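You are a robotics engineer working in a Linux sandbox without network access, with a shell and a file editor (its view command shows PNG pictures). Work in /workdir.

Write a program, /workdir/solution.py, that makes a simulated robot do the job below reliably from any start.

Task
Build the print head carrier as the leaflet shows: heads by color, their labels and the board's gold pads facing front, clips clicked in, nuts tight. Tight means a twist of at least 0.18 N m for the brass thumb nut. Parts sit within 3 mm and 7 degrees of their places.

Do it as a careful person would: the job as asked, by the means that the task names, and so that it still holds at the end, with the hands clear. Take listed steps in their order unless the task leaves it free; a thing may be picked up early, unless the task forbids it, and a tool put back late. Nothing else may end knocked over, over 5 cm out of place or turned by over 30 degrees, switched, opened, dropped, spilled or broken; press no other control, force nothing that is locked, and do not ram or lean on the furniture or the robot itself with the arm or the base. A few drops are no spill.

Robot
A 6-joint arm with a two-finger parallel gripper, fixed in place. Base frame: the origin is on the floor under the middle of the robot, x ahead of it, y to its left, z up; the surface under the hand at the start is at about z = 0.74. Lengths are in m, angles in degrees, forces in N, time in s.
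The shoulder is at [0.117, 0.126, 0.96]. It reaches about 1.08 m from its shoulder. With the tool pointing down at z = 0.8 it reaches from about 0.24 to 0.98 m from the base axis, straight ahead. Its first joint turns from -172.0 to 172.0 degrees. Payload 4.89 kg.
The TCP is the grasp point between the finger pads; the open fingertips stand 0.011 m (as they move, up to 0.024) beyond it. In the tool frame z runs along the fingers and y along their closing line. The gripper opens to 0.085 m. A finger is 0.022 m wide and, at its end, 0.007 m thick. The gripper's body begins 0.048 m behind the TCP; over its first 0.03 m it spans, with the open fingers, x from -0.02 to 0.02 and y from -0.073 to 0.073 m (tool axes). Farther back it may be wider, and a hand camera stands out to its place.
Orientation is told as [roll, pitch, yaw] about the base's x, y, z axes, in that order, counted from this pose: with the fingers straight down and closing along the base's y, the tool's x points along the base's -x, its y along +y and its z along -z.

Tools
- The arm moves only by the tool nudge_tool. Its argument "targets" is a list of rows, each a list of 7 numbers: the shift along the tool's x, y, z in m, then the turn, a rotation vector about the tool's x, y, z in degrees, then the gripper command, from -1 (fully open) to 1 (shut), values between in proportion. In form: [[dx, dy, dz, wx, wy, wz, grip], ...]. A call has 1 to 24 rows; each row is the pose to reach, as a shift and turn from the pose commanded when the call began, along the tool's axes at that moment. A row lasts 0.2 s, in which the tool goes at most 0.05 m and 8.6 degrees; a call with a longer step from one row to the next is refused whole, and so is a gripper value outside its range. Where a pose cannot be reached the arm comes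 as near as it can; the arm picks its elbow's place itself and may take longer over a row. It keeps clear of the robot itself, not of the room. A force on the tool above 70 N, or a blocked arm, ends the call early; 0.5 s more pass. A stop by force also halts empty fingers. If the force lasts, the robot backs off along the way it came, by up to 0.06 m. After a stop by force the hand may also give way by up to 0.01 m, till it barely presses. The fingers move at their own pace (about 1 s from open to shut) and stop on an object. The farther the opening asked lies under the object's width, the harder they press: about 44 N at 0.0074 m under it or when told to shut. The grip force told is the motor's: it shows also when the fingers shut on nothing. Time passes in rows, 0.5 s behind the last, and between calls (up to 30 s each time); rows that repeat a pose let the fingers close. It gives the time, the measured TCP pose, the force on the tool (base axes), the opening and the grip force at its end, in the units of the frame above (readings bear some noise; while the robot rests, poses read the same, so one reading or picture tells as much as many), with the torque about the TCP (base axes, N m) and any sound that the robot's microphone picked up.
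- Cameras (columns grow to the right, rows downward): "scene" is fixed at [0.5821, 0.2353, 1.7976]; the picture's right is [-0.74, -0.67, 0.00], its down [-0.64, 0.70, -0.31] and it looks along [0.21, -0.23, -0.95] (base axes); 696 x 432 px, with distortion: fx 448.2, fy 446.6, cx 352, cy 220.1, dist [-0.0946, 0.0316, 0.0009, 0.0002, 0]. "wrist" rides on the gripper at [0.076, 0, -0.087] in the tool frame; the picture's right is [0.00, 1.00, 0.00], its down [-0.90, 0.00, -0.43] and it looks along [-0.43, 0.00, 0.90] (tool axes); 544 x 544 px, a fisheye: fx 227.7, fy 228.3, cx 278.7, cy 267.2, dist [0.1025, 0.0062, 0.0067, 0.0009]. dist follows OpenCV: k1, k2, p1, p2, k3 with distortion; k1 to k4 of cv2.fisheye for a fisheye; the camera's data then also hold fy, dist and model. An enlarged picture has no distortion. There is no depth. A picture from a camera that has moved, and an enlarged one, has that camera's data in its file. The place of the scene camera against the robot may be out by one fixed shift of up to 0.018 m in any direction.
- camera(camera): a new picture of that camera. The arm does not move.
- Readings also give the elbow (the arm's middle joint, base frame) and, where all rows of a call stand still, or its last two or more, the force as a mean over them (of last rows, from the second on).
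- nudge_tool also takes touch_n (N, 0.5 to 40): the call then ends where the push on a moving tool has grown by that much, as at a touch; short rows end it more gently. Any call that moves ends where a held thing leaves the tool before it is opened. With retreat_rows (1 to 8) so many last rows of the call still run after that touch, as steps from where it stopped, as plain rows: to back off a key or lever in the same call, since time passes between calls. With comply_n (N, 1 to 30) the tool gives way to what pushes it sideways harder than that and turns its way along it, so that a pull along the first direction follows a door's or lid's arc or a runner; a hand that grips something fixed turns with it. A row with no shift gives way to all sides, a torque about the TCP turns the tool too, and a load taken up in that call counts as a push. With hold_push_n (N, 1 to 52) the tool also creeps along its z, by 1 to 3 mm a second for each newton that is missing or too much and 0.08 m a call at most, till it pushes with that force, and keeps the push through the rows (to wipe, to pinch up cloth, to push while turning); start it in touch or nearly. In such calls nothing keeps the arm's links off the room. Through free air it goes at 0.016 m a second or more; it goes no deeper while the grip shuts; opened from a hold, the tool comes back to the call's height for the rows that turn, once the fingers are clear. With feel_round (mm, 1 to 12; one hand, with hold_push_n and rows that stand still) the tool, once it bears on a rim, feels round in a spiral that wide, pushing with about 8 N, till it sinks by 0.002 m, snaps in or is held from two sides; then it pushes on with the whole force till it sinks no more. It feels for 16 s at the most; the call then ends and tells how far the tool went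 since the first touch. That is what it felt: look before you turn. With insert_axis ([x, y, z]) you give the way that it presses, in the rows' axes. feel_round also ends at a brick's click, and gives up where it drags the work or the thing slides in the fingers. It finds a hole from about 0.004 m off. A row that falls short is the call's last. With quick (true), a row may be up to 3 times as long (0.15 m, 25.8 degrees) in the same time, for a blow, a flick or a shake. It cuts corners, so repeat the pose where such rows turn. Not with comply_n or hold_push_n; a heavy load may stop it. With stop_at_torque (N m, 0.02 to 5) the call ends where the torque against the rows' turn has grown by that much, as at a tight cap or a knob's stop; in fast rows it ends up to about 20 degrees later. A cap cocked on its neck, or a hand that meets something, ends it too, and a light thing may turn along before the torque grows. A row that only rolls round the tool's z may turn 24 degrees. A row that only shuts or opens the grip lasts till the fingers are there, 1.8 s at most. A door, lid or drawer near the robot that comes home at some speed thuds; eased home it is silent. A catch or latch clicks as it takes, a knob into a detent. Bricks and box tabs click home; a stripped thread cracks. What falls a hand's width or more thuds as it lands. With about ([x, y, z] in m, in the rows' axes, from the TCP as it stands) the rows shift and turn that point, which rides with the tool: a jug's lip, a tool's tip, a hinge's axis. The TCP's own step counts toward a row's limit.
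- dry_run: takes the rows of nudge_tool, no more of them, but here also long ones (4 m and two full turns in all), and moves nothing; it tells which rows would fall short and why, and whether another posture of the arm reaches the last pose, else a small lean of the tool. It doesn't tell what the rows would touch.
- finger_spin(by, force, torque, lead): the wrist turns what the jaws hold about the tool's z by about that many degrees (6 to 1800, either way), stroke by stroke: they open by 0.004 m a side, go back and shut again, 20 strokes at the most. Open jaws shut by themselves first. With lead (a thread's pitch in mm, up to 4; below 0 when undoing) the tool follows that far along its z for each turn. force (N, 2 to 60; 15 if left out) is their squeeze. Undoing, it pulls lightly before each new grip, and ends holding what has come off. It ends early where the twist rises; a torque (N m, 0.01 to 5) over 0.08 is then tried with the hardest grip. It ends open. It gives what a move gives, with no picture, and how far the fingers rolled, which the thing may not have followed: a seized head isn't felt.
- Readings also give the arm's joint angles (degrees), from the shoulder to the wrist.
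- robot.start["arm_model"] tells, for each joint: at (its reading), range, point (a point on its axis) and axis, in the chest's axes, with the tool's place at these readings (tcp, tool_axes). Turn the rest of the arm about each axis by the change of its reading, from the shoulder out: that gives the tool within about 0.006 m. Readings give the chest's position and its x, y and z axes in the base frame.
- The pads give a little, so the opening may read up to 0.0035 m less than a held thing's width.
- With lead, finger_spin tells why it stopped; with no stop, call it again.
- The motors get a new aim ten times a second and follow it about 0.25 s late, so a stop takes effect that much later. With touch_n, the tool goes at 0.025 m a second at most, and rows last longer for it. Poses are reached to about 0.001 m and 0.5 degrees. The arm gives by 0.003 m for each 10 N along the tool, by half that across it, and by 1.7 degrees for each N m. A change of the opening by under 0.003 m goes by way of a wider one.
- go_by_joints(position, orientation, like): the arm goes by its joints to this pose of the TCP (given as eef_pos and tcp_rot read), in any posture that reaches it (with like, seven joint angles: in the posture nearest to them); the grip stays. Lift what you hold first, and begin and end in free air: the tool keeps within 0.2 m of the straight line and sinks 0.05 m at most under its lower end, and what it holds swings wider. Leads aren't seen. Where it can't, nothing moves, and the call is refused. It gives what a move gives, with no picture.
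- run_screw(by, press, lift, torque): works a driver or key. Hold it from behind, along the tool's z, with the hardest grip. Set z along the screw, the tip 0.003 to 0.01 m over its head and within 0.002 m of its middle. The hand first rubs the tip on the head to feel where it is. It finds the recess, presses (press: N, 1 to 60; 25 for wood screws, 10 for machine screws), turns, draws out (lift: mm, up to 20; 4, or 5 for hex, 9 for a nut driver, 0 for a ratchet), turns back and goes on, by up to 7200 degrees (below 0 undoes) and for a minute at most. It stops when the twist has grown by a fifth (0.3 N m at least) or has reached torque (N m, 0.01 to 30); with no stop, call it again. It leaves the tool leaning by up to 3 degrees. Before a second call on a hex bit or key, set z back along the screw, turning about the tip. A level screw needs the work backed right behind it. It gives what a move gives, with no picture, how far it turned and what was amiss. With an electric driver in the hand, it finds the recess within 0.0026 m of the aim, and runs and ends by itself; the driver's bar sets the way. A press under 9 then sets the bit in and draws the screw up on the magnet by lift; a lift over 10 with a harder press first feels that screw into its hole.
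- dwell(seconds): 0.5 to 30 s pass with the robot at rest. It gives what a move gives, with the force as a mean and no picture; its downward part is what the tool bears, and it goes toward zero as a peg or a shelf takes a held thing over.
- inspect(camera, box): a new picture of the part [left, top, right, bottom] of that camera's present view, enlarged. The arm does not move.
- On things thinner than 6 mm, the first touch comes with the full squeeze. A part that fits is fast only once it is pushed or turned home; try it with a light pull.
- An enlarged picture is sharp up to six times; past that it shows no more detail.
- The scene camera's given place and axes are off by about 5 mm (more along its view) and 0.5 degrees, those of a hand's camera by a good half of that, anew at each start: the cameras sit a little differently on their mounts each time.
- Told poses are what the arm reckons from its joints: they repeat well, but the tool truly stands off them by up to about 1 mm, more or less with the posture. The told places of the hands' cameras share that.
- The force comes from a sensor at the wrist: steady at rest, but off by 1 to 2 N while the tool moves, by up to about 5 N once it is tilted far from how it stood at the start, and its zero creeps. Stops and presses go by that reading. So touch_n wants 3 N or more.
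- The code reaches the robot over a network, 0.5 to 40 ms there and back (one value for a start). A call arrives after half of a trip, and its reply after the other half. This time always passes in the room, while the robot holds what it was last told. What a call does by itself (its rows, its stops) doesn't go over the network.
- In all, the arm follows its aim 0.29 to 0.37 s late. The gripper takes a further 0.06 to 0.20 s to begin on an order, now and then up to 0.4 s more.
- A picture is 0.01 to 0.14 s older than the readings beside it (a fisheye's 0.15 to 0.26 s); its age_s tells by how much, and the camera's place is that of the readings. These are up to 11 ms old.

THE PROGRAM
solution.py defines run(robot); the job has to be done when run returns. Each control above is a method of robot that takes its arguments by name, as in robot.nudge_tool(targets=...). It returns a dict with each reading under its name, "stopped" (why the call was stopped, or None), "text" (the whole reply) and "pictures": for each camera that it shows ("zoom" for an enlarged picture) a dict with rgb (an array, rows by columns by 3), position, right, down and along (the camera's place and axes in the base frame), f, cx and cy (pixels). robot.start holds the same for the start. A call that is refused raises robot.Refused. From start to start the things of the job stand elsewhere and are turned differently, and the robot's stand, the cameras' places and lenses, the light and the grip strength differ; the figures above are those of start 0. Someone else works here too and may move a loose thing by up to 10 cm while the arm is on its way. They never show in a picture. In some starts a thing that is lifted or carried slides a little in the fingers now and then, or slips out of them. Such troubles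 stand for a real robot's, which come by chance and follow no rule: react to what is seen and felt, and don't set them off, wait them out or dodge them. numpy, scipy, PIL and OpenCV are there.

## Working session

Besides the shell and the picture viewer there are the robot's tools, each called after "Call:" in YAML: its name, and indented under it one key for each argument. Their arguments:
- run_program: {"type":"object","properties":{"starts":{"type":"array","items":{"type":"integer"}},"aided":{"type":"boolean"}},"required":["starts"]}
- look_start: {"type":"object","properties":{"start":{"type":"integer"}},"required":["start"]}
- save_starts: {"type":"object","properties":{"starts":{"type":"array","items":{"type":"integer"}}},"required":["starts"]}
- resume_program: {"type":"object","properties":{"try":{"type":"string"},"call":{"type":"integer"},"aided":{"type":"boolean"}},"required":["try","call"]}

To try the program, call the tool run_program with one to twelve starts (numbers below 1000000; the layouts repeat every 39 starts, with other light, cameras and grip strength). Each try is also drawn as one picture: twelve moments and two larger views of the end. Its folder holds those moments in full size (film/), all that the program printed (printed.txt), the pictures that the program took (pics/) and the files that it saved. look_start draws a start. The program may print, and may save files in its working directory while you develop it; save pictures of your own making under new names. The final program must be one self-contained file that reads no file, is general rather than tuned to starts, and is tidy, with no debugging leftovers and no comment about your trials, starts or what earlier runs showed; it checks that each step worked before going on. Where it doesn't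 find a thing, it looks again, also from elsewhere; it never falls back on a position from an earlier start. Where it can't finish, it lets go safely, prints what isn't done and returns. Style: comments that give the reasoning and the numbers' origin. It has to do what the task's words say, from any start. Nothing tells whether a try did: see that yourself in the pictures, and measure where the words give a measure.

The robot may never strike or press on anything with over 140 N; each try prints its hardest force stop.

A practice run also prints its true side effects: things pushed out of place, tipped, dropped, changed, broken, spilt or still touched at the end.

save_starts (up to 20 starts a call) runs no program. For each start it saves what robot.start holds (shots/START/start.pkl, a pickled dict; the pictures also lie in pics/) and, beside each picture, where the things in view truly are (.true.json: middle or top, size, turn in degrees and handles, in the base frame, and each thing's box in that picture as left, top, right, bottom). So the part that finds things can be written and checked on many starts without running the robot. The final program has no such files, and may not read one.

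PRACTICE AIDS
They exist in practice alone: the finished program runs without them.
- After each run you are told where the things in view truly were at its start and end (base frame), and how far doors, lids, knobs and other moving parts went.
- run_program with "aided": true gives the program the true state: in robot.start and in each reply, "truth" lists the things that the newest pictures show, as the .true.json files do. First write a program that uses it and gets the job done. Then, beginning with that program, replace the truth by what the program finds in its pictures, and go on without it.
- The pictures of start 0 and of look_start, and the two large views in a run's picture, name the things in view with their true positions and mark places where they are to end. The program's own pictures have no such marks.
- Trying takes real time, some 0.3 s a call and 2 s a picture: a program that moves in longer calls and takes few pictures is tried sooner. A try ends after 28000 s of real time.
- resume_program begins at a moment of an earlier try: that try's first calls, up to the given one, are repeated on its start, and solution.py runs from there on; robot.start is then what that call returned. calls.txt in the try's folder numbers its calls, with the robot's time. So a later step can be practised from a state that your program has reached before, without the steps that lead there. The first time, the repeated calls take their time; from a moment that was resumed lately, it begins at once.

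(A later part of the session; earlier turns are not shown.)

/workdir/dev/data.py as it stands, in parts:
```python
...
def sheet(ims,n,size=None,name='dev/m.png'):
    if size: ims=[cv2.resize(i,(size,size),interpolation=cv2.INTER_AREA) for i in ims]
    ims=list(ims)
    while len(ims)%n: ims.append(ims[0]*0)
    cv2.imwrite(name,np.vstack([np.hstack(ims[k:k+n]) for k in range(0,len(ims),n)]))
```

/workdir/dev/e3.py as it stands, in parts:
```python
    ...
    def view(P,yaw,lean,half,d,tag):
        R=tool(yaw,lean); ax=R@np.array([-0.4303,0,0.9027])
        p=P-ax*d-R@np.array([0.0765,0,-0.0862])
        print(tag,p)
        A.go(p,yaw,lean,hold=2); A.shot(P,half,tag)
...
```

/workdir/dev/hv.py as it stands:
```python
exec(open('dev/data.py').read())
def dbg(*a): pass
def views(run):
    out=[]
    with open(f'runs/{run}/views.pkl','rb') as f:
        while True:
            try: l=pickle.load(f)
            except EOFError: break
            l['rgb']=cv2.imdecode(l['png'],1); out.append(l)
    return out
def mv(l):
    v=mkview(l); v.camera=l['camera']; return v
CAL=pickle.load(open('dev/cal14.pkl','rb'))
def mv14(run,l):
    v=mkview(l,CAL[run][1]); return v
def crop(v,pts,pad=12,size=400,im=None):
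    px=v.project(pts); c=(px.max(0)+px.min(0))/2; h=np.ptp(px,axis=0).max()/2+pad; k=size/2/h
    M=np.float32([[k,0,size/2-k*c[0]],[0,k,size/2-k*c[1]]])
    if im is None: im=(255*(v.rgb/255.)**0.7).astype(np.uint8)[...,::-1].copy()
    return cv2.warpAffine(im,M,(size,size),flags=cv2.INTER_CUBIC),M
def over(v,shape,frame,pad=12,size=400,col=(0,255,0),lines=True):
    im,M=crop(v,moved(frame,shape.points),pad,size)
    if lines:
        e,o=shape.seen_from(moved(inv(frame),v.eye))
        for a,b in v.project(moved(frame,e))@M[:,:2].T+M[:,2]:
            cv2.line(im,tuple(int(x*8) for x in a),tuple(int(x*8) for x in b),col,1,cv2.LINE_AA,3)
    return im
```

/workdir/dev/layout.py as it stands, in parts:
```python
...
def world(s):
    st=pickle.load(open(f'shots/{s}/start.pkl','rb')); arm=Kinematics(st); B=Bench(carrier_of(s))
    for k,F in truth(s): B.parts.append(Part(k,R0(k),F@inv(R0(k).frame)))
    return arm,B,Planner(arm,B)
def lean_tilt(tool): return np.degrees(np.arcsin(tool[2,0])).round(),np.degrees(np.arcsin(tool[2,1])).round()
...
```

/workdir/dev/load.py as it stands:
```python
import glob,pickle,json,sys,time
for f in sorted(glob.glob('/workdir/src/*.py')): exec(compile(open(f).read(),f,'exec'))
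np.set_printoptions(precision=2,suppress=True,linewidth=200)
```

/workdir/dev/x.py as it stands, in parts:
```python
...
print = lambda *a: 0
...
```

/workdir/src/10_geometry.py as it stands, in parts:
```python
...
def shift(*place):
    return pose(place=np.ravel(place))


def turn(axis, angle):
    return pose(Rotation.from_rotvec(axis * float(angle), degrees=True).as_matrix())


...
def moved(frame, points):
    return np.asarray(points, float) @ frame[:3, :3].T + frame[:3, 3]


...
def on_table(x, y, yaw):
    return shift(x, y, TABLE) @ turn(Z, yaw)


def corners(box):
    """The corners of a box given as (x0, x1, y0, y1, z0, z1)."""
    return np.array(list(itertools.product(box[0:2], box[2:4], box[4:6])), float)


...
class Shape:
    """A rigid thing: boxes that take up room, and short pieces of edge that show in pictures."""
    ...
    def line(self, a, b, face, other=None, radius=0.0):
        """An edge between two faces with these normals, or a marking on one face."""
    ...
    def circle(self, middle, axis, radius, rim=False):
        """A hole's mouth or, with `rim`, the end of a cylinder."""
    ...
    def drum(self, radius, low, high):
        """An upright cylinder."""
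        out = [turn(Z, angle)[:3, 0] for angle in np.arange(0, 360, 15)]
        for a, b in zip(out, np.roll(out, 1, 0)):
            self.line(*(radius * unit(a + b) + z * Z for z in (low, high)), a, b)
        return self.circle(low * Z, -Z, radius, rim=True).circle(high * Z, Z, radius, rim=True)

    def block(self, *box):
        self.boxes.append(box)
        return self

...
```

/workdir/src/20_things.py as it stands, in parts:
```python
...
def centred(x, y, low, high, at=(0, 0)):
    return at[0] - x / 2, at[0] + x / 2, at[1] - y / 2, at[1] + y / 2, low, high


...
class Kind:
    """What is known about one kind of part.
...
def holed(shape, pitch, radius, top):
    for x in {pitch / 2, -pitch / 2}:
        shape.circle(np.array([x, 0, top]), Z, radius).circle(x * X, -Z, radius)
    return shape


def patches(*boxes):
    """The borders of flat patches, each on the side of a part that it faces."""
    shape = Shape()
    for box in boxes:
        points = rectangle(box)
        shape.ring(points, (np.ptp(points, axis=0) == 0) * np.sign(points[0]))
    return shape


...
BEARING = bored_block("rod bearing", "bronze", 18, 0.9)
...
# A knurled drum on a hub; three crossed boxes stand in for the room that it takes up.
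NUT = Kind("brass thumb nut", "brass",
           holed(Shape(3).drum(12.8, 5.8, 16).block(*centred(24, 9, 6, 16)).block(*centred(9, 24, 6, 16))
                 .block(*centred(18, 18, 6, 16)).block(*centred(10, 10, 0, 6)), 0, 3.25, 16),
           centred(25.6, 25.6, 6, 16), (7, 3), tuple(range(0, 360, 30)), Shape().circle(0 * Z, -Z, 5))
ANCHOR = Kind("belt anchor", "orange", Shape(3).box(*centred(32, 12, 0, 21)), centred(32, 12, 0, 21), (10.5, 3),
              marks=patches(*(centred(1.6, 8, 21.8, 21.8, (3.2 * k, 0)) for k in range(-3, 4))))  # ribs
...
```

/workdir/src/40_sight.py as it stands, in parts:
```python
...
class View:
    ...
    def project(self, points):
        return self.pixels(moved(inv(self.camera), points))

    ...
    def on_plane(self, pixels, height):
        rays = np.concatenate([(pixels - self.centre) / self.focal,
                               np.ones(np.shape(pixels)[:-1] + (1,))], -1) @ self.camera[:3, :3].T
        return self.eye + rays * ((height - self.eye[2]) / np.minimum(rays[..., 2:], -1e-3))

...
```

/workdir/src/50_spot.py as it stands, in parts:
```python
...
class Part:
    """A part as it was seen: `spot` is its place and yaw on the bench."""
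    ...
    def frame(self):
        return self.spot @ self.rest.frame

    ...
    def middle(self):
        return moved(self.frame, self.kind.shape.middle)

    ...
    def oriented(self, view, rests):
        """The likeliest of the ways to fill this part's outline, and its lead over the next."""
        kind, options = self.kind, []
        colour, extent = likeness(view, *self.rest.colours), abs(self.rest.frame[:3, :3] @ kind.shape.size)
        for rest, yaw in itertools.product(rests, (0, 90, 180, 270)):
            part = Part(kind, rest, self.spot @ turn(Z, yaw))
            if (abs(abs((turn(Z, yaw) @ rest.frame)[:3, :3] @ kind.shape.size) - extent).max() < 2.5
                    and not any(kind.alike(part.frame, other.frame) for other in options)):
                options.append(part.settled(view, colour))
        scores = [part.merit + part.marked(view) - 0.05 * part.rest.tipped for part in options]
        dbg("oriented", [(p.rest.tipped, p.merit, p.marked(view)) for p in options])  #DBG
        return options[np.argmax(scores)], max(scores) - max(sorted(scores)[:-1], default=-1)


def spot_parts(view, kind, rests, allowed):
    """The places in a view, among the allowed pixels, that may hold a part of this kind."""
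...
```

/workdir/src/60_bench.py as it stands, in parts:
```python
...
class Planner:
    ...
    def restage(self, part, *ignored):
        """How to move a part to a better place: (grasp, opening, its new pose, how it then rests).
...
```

View /workdir/dev/m.png

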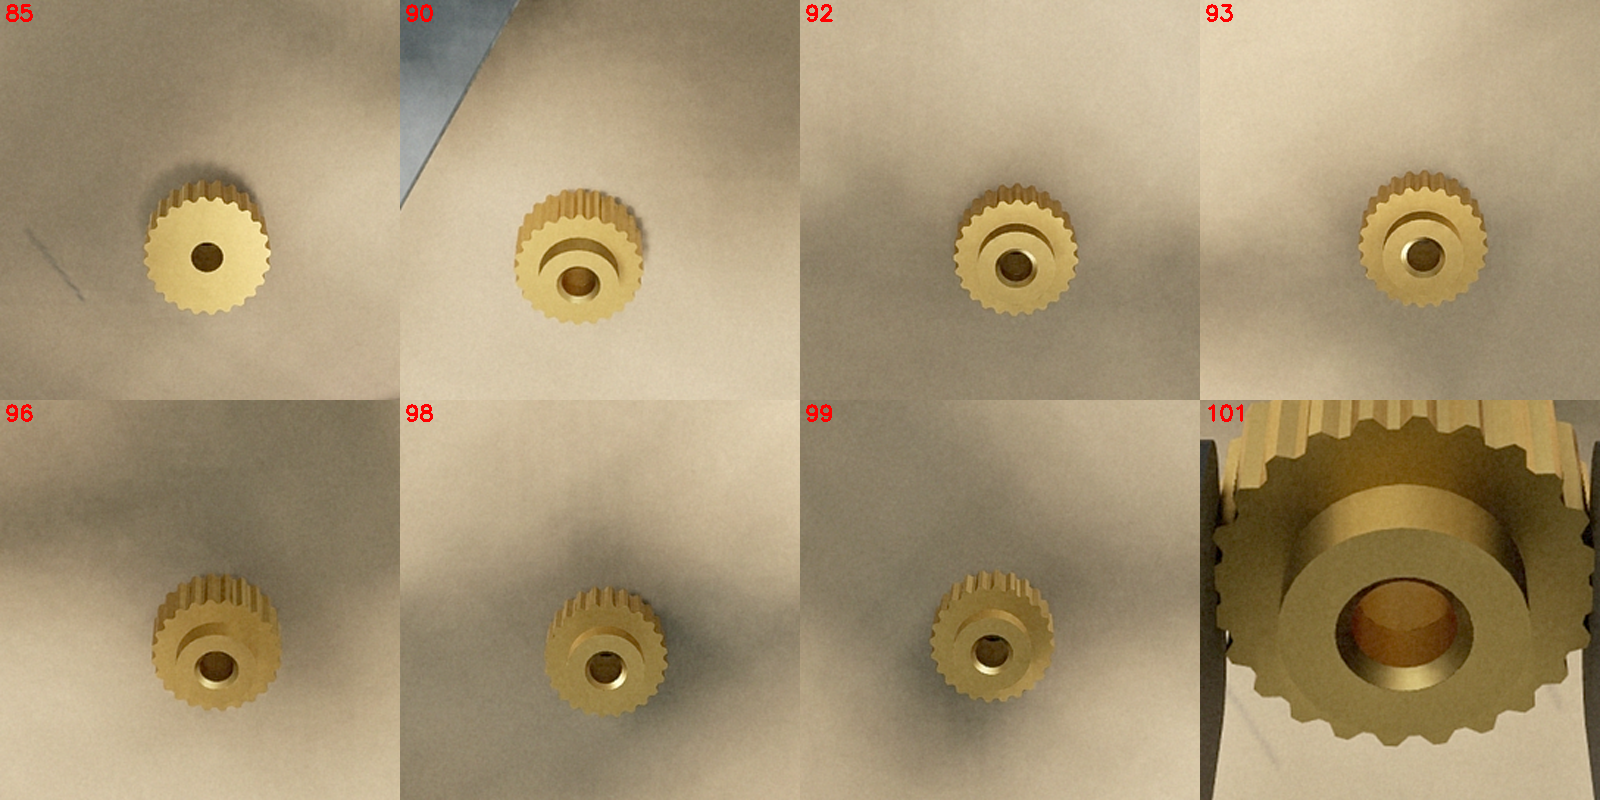

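```bash
cd /workdir; cat dev/data.py | head -40; cat dev/d8.py | head -40; cat dev/layout.py | head -40
```

```text
exec(open('dev/load.py').read())
KINDS={s.kind.name:s.kind for s in SEATS}
def mkview(l,E=np.eye(4)):
    t=l['told'];v=View(dict(rgb=l['rgb'],f=l['f'],cx=l['c'][0],cy=l['c'][1],right=t[:3,0],down=t[:3,1],along=t[:3,2],position=t[:3,3]/1000),l['tool'],l.get('opening',85));v.camera=v.told@E;return v
def truth(s):
    th={}
    for c in('scene','wrist'):
        for t in json.load(open(f'shots/{s%39}/pics/000_{c}.true.json'))['things']: th[(t['name'],tuple(t['centre']))]=t
    return [(KINDS[t['name']],shift(t['centre'][0]*1000,t['centre'][1]*1000,t['foot_top_z'][0]*1000)@turn(Z,t['yaw'])) for t in th.values()]
def draw(view,shape,frame,col=(0,255,0),im=None):
    if im is None: im=(255*(view.rgb/255.)**0.7).astype(np.uint8)[...,::-1].copy()
    e,o=shape.seen_from(moved(inv(frame),view.eye))
    for a,b in view.project(moved(frame,e)):
        cv2.line(im,tuple(int(x) for x in np.clip(a,-999,2000)*8),tuple(int(x) for x in np.clip(b,-999,2000)*8),col,1,cv2.LINE_AA,3)
    return im
def sheet(ims,n,size=None,name='dev/m.png'):
    if size: ims=[cv2.resize(i,(size,size),interpolation=cv2.INTER_AREA) for i in ims]
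    ims=list(ims)
    while len(ims)%n: ims.append(ims[0]*0)
    cv2.imwrite(name,np.vstack([np.hstack(ims[k:k+n]) for k in range(0,len(ims),n)]))
exec(open('dev/layout.py').read())
rng=np.random.default_rng(1)
for s in range(20):
    arm,B,P=world(s); b0=next(p for p in B.parts if p.kind is BOARD)
    B.fitted=SEATS[:10]; B.parts=[p for p in B.parts if p.kind in HEADS+[LATCH]]; B.fixtures.append((STAND,b0.frame)); out=[]
    for k in range(4):
        for _ in range(50):
            u=rng.uniform(); xy=(1-u)*b0.middle[:2]+u*moved(B.carrier,[0,-160,0])[:2]+rng.normal(0,30,2)
            part=Part(BOARD,BOARD.rests[1+k%2],on_table(*xy,rng.uniform(0,360)))
            if part.solid.gap(B.obstacles())>0: break
        B.parts.append(part); t0=time.time(); m=P.restage(part); B.parts.remove(part)
        if not m: out.append(f'none(gap {part.solid.gap(B.obstacles()):.0f} spare {arm.spare(tool_pose([*xy,TABLE+22],0)):.0f})'); continue
        laid=Part(BOARD,m[3],m[2]@inv(m[3].frame)); B.parts.append(laid); d=P.direct(laid,SEATS[10]); B.parts.remove(laid)
        out.append(f'c{m[0].cost:.0f} '+(f'd{d[0].cost:.0f} o{d[1]:.0f}' if d else 'NO DIRECT'))
    print(s,out)
    if len(sys.argv)>1:
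        G=list(grasps(BOARD,part.rest,.5,(0,10)))
        print(len(G),[(round(g.cost,1),round(Solid.of(hand_boxes(g.width+2),part.rest.frame@g.holding).lowest(),2),round(Solid.of(hand_boxes(g.width+2),part.rest.frame@g.holding).gap(BOARD.shape.at(part.rest.frame)),1),P.grasp_room(part.frame@g.taking,g.width,B.obstacles())) for g in G]); break
exec(open('dev/hv.py').read())
R0=lambda k: IN_STAND if k is BOARD else k.rests[0]
def carrier_of(s):
    import os
    if os.path.exists('dev/carriers.pkl'): return pickle.load(open('dev/carriers.pkl','rb'))[s]
    out={}
    for k in range(20):
        st=pickle.load(open(f'shots/{k}/start.pkl','rb')); pic=st['pictures']['scene']
        # locate the carrier in the scene picture by its grey plate: best of a 50 mm grid
        R=np.c_[pic['right'],pic['down'],pic['along']]; P=np.array(pic['position'])*1000; im=pic['rgb'].astype(np.float32)
        best=[]
        for x in (709,759,809,859,909):
            for y in (-135,-85,-35,15,65,115,165,215):
                g=np.array([[x+a,y+b,750] for a in range(-75,76,10) for b in range(-105,106,10)],float)
                q=(g-P)@R; px=np.int32(pic['f']*q[:,:2]/q[:,2:]+[pic['cx'],pic['cy']]); px=np.clip(px,0,[im.shape[1]-1,im.shape[0]-1])
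                c=im[px[:,1],px[:,0]]; best.append((np.mean(np.log((c[:,2]+10)/(c[:,0]+10))),x,y))
        out[k]=on_table(*max(best)[1:],-90)
    pickle.dump(out,open('dev/carriers.pkl','wb')); return out[s]
def world(s):
    st=pickle.load(open(f'shots/{s}/start.pkl','rb')); arm=Kinematics(st); B=Bench(carrier_of(s))
    for k,F in truth(s): B.parts.append(Part(k,R0(k),F@inv(R0(k).frame)))
    return arm,B,Planner(arm,B)
def lean_tilt(tool): return np.degrees(np.arcsin(tool[2,0])).round(),np.degrees(np.arcsin(tool[2,1])).round()
def play(P,B,out,seats=SEATS):
    for seat in seats:
        for n in range(6):
            part=min((p for p in B.parts if p.kind is seat.kind),key=lambda p:norm(p.middle-P.arm.base))
            d=P.direct(part,seat)
            if d:
                lt=lean_tilt(part.frame@d[0].taking)
                if lt[1]: out.append(f'{seat.kind.name} tilt {lt}')
                B.parts.remove(part); B.fitted.append(seat)
                if seat.kind is BOARD: B.fixtures.append((STAND,part.frame))
                break
            m=P.restage(part)
            if not m:
                nb=P.blocker(part,seat); out.append(f'{seat.kind.name} blocked by {nb and nb.kind.name}'); part=nb; m=nb and P.restage(nb)
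                if not m: out.append('FAIL'); return
            out.append(f'{part.kind.name.split()[-1]}>{lean_tilt(part.frame@m[0].taking)}' + (f' t{part.rest.tipped}{m[3].tipped} {lean_tilt(m[2]@m[0].holding)} c{m[0].cost:.0f}' if part.rest.tipped else ''))
            B.parts.remove(part); B.parts.append(Part(part.kind,m[3],m[2]@inv(m[3].frame)))
```

```bash
cd /workdir; cat > dev/n2.py <<'E'
exec(open('dev/layout.py').read())
arm,B,P=world(14); print(B.carrier[:3,3])
B.parts=[p for p in B.parts if not (p.kind is BEARING and p.middle[0]>900)]
for ri,rest in enumerate(BEARING.rests):
  if rest.tipped!=1: continue
  for yaw in range(0,360,45):
    part=Part(BEARING,rest,on_table(533.9,165.4,yaw)); B.parts.append(part); m=P.restage(part); B.parts.remove(part)
    print(ri,yaw,'top faces',part.frame[:3,2], m and (m[3].tipped,round(m[0].cost,1),m[2][:2,3],lean_tilt(part.frame@m[0].taking)))
E
python3 dev/n2.py
```

```text
[809. 115. 740.]
1 0 top faces [ 0. -1.  0.] (0, np.float64(12.2), array([524., 165.]), (np.float64(-35.0), np.float64(0.0)))
1 45 top faces [ 0.71 -0.71  0.  ] (0, np.float64(12.2), array([524., 165.]), (np.float64(-35.0), np.float64(0.0)))
1 90 top faces [ 1. -0.  0.] (0, np.float64(13.9), array([524., 165.]), (np.float64(45.0), np.float64(0.0)))
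1 135 top faces [0.71 0.71 0.  ] (0, np.float64(12.2), array([524., 165.]), (np.float64(-35.0), np.float64(0.0)))
1 180 top faces [0. 1. 0.] (0, np.float64(12.2), array([524., 165.]), (np.float64(-35.0), np.float64(0.0)))
1 225 top faces [-0.71  0.71  0.  ] (0, np.float64(12.2), array([524., 165.]), (np.float64(-35.0), np.float64(0.0)))
1 270 top faces [-1.  0.  0.] (1, np.float64(1.2), array([534., 165.]), (np.float64(0.0), np.float64(0.0)))
1 315 top faces [-0.71 -0.71  0.  ] (1, np.float64(1.2), array([534., 165.]), (np.float64(0.0), np.float64(0.0)))
2 0 top faces [1. 0. 0.] (0, np.float64(11.9), array([524., 165.]), (np.float64(45.0), np.float64(0.0)))
2 45 top faces [0.71 0.71 0.  ] (0, np.float64(9.9), array([524., 165.]), (np.float64(-35.0), np.float64(0.0)))
2 90 top faces [0. 1. 0.] (0, np.float64(9.9), array([524., 165.]), (np.float64(-35.0), np.float64(0.0)))
2 135 top faces [-0.71  0.71  0.  ] (0, np.float64(9.9), array([524., 165.]), (np.float64(-35.0), np.float64(0.0)))
2 180 top faces [-1.  0.  0.] (1, np.float64(1.1), array([524., 175.]), (np.float64(0.0), np.float64(0.0)))
2 225 top faces [-0.71 -0.71  0.  ] (0, np.float64(12.3), array([524., 165.]), (np.float64(-35.0), np.float64(0.0)))
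2 270 top faces [-0. -1.  0.] (0, np.float64(9.9), array([524., 165.]), (np.float64(-35.0), np.float64(0.0)))
2 315 top faces [ 0.71 -0.71  0.  ] (0, np.float64(9.9), array([524., 165.]), (np.float64(-35.0), np.float64(0.0)))
```

```bash
cd /workdir; python3 - <<'E'
import re
def sub(f,a,b):
    s=open(f).read(); assert s.count(a)==1,(f,a,s.count(a)); open(f,'w').write(s.replace(a,b))
sub('src/20_things.py','''NUT = Kind("brass thumb nut", "brass",
           holed(Shape(3).drum(12.8, 5.8, 16).block(*centred(24, 9, 6, 16)).block(*centred(9, 24, 6, 16))
                 .block(*centred(18, 18, 6, 16)).block(*centred(10, 10, 0, 6)), 0, 3.25, 16),
           centred(25.6, 25.6, 6, 16), (7, 3), tuple(range(0, 360, 30)), Shape().circle(0 * Z, -Z, 5))
''','''NUT = Kind("brass thumb nut", "brass",
           nut_faces(Shape(3).drum(12.8, 5.8, 16).block(*centred(24, 9, 6, 16)).block(*centred(9, 24, 6, 16))
                     .block(*centred(18, 18, 6, 16)).block(*centred(12, 12, 0, 6))),
           centred(25.6, 25.6, 6, 16), (7, 3), tuple(range(0, 360, 30)), nut_faces(Shape()))
''')
sub('src/20_things.py','''def patches(*boxes):''','''def nut_faces(shape):
    """A plain bore on top; underneath, the hub's rim and the bore's chamfer."""
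    return shape.circle(16 * Z, Z, 3.25).circle(0 * Z, -Z, 7.9).circle(0 * Z, -Z, 4.3)


def patches(*boxes):''')
E
cat > dev/n3.py <<'E'
exec(open('dev/hv.py').read())
import builtins
def dbg(*a):
    if a[0]=='oriented': print('   ',[(t,round(m,2),round(k,2)) for t,m,k in a[1]])
ims=[]
for run,ks in (('027_start54',(85,90,92,93,96,98,99)),):
  L=views(run)
  for k in ks:
    v=mv(L[k]); P=spot_parts(v,NUT,NUT.rests,np.ones(v.rgb.shape[:2],bool)); p=max(P,key=lambda p:p.merit)
    q,lead=p.oriented(v,NUT.rests); print(k,p.rest.tipped,round(p.merit,2),'->',q.rest.tipped,round(lead,2))
    ims.append(over(v,q.rest.shape,q.frame))
sheet(ims,4)
E
python3 dev/n3.py
```

```text
    [(0, np.float64(0.87), np.float32(0.6)), (2, np.float64(0.53), np.float32(-0.28))]
85 0 0.88 -> 0 1.32
    [(0, np.float64(0.69), np.float32(-0.04)), (2, np.float64(0.12), np.float32(0.14))]
90 0 0.84 -> 0 0.49
    [(0, np.float64(0.83), np.float32(0.34)), (2, np.float64(0.75), np.float32(0.38))]
92 0 0.87 -> 0 0.15
    [(0, np.float64(0.53), np.float32(0.25)), (2, np.float64(0.77), np.float32(0.39))]
93 2 0.81 -> 2 0.27
    [(0, np.float64(0.74), np.float32(-0.21)), (2, np.float64(0.06), np.float32(-0.05))]
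96 0 0.94 -> 0 0.62
    [(0, np.float64(0.43), np.float32(-0.03)), (2, np.float64(0.75), np.float32(0.3))]
98 2 0.76 -> 2 0.54
    [(0, np.float64(0.5), np.float32(0.4)), (2, np.float64(0.82), np.float32(0.3))]
99 2 0.82 -> 2 0.12
```

View /workdir/dev/m.png

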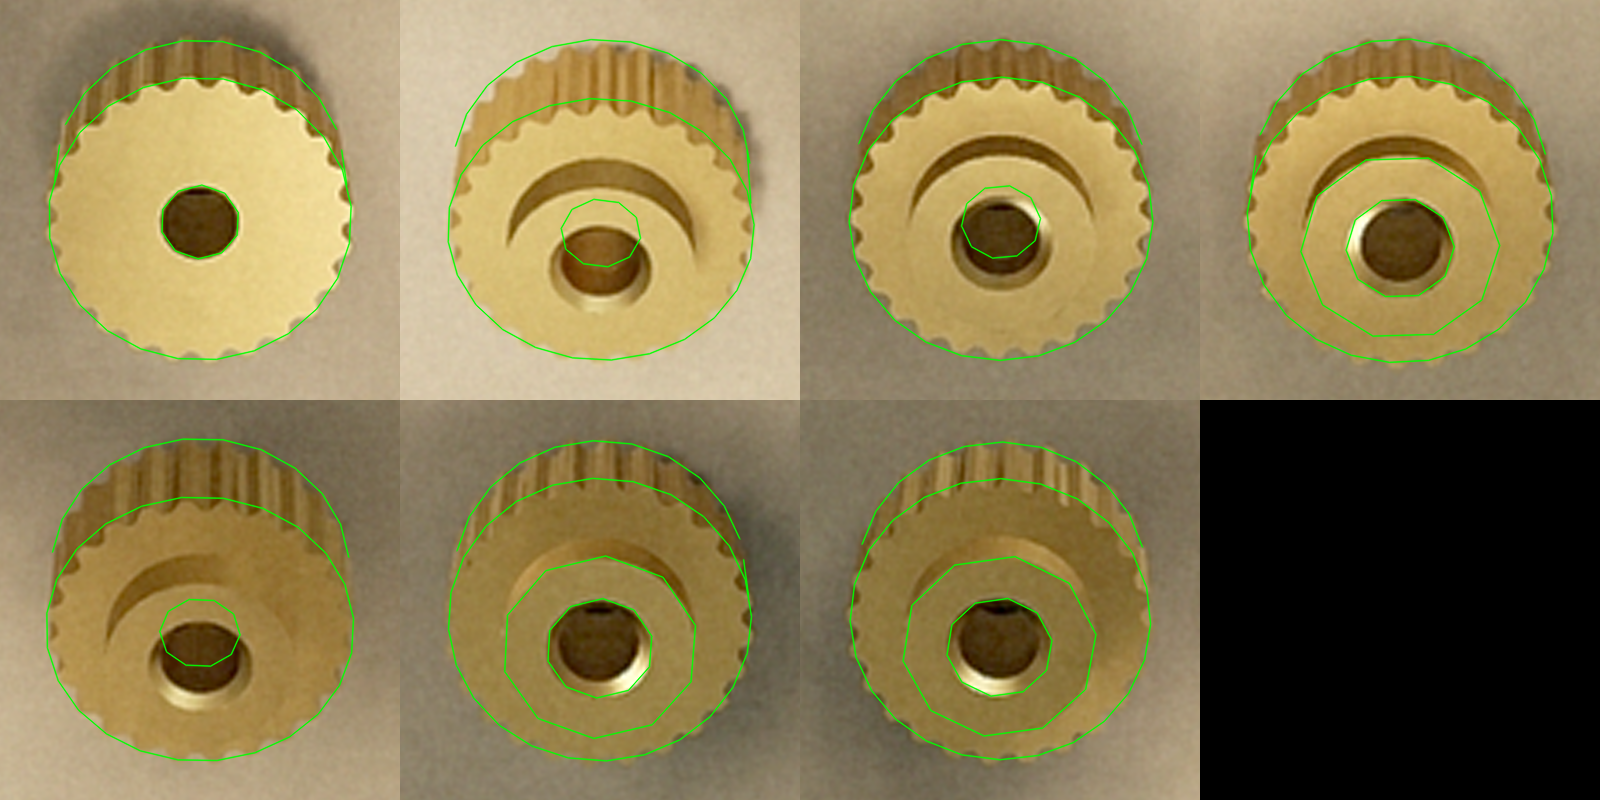

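```bash
cd /workdir; cat > dev/sub.py <<'E'
def sub(f,a,b):
    s=open(f).read(); assert s.count(a)==1,(f,a,s.count(a)); open(f,'w').write(s.replace(a,b))
E
python3 - <<'E'
exec(open('dev/sub.py').read())
sub('src/20_things.py','''    """A plain bore on top; underneath, the hub's rim and the bore's chamfer."""
    return shape.circle(16 * Z, Z, 3.25).circle(0 * Z, -Z, 7.9).circle(0 * Z, -Z, 4.3)
''','''    """A plain bore on top; underneath, the bore's chamfer and the hub, of which only the side shows."""
    for angle, z in itertools.product(range(0, 360, 20), (0, 6)):
        side, along = turn(Z, angle)[:3, :2].T
        shape.line(*(7.9 * side + s * along + z * Z for s in (-2, 2)), side)
    return shape.circle(16 * Z, Z, 3.25).circle(0 * Z, -Z, 4.3)
''')
sub('src/20_things.py','centred(12, 12, 0, 6)','centred(11, 11, 0, 6)')
sub('src/50_spot.py','''        for rest, yaw in itertools.product(rests, (0, 90, 180, 270)):
            part = Part(kind, rest, self.spot @ turn(Z, yaw))
''','''        body = corners(kind.hold).mean(0)  # whichever way up, it is on the same line of sight
        pixel = view.project(moved(self.frame, body))
        for rest, yaw in itertools.product(rests, (0, 90, 180, 270)):
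            spot = self.spot @ turn(Z, yaw)
            place = moved(spot @ rest.frame, body)
            part = Part(kind, rest, shift(view.on_plane(pixel, place[2]) - place) @ spot)
''')
E
python3 dev/n3.py; cat dev/b1.py; cat dev/b8.py | head -30
```

```text
    [(0, np.float64(0.88), np.float32(0.6)), (2, np.float64(0.5), np.float32(-0.3))]
85 0 0.88 -> 0 1.38
    [(0, np.float64(0.38), np.float32(-0.01)), (2, np.float64(0.74), np.float32(0.59))]
90 0 0.84 -> 2 0.87
    [(0, np.float64(0.83), np.float32(0.34)), (2, np.float64(0.75), np.float32(0.6))]
92 0 0.87 -> 2 0.08
    [(0, np.float64(0.56), np.float32(0.19)), (2, np.float64(0.81), np.float32(0.59))]
93 2 0.81 -> 2 0.55
    [(0, np.float64(0.74), np.float32(-0.23)), (2, np.float64(0.78), np.float32(0.37))]
96 0 0.94 -> 2 0.53
    [(0, np.float64(0.52), np.float32(-0.08)), (2, np.float64(0.65), np.float32(0.52))]
98 2 0.7 -> 2 0.62
    [(0, np.float64(0.54), np.float32(0.5)), (2, np.float64(0.66), np.float32(0.48))]
99 2 0.82 -> 0 0.01
# close-up detection + orientation on the look views of run 014
exec(open('dev/hv.py').read())
ALL=len(sys.argv)>2
st={}
for r in sorted(glob.glob("runs/"+sys.argv[1])):
    run=r[5:]; s=int(run.split("start")[1]); T=truth(s); L=views(run); B=Bench(CAL[run][0] if run in CAL else next(l["carrier"] for l in L if "carrier" in l))
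    for i,l in enumerate(L):
        if not l['tag'].startswith('look'): continue
        k=KINDS[l['tag'][5:]]; v=mv14(run,l) if run in CAL else mv(l); rests=[IN_STAND] if k is BOARD else k.rests if ALL else k.rests[:1]
        t0=time.time(); c=spot_parts(v,k,rests,B.open_pixels(v))
        c=[p for p in c if p.merit>.3 and norm(v.project(p.middle)-272)<150]
        if not c: print(run,i,k.name,'none'); continue
        p=max(c,key=lambda p:p.merit); q,lead=p.oriented(v,rests)
        F=min((F for kk,F in T if kk is k),key=lambda F:norm(F[:2,3]-q.frame[:2,3]))
        e=q.frame[:2,3]-F[:2,3]; ang=min(apart(q.frame@turn(Z,y),F)[1] for y in k.turns)
        if norm(e)>20: print(run,i,k.name,'moved',q.rest.tipped,round(q.merit,2),round(lead,2)); continue
        st.setdefault(k.name,[]).append([q.merit,lead,norm(e),ang,time.time()-t0])
        if norm(e)>2.6 or (ang>3 and k is not NUT) or lead<.3 or q.merit<.5 or q.rest.tipped: print(run,i,k.name,'err',e,round(ang,1),'merit',round(q.merit,2),'lead',round(lead,2),q.rest.tipped)
for k,a in st.items(): a=np.array(a); print(f'{k:20s}',len(a),'min',a.min(0)[:2],'med',np.median(a,0),'max',a.max(0)[2:4])
# first survey of each run: what is missing / wrong, and the merits
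exec(open('dev/hv.py').read())
def carrier_run(run,L):
    return CAL[run][0] if run in CAL else next(l['carrier'] for l in L if 'carrier' in l)
if __name__=='__main__':
  for r in sorted(sum((glob.glob('runs/'+a) for a in sys.argv[1:]),[])):
    run=r[5:]; s=int(run.split('start')[1]); T=truth(s); L=views(run); B=Bench(carrier_run(run,L)); V=[]
    for l in L:
        if l['tag']=='survey': V.append(mv14(run,l) if run in CAL else mv(l))
        elif V: break
    t0=time.time(); lf=spot_leaflet(V,B.carrier)
    if lf is not None: B.fixtures.append((LEAFLET,lf@LEAFLET_LEAN))
    B.update(V); out=[]
    for p in B.parts:
        e=min([norm(F[:2,3]-p.frame[:2,3]) for k,F in T if k is p.kind],default=-1)
        if e>5 or p.merit<.62 or p.kind is FELT: out.append(f'{p.kind.name} e{e:.0f} m{p.merit:.2f}')
    print(run,'NO LEAFLET' if lf is None else '','missing',[s.kind.name for s in SEATS if B.lacks(s.kind)],out,round(time.time()-t0),flush=True)
```

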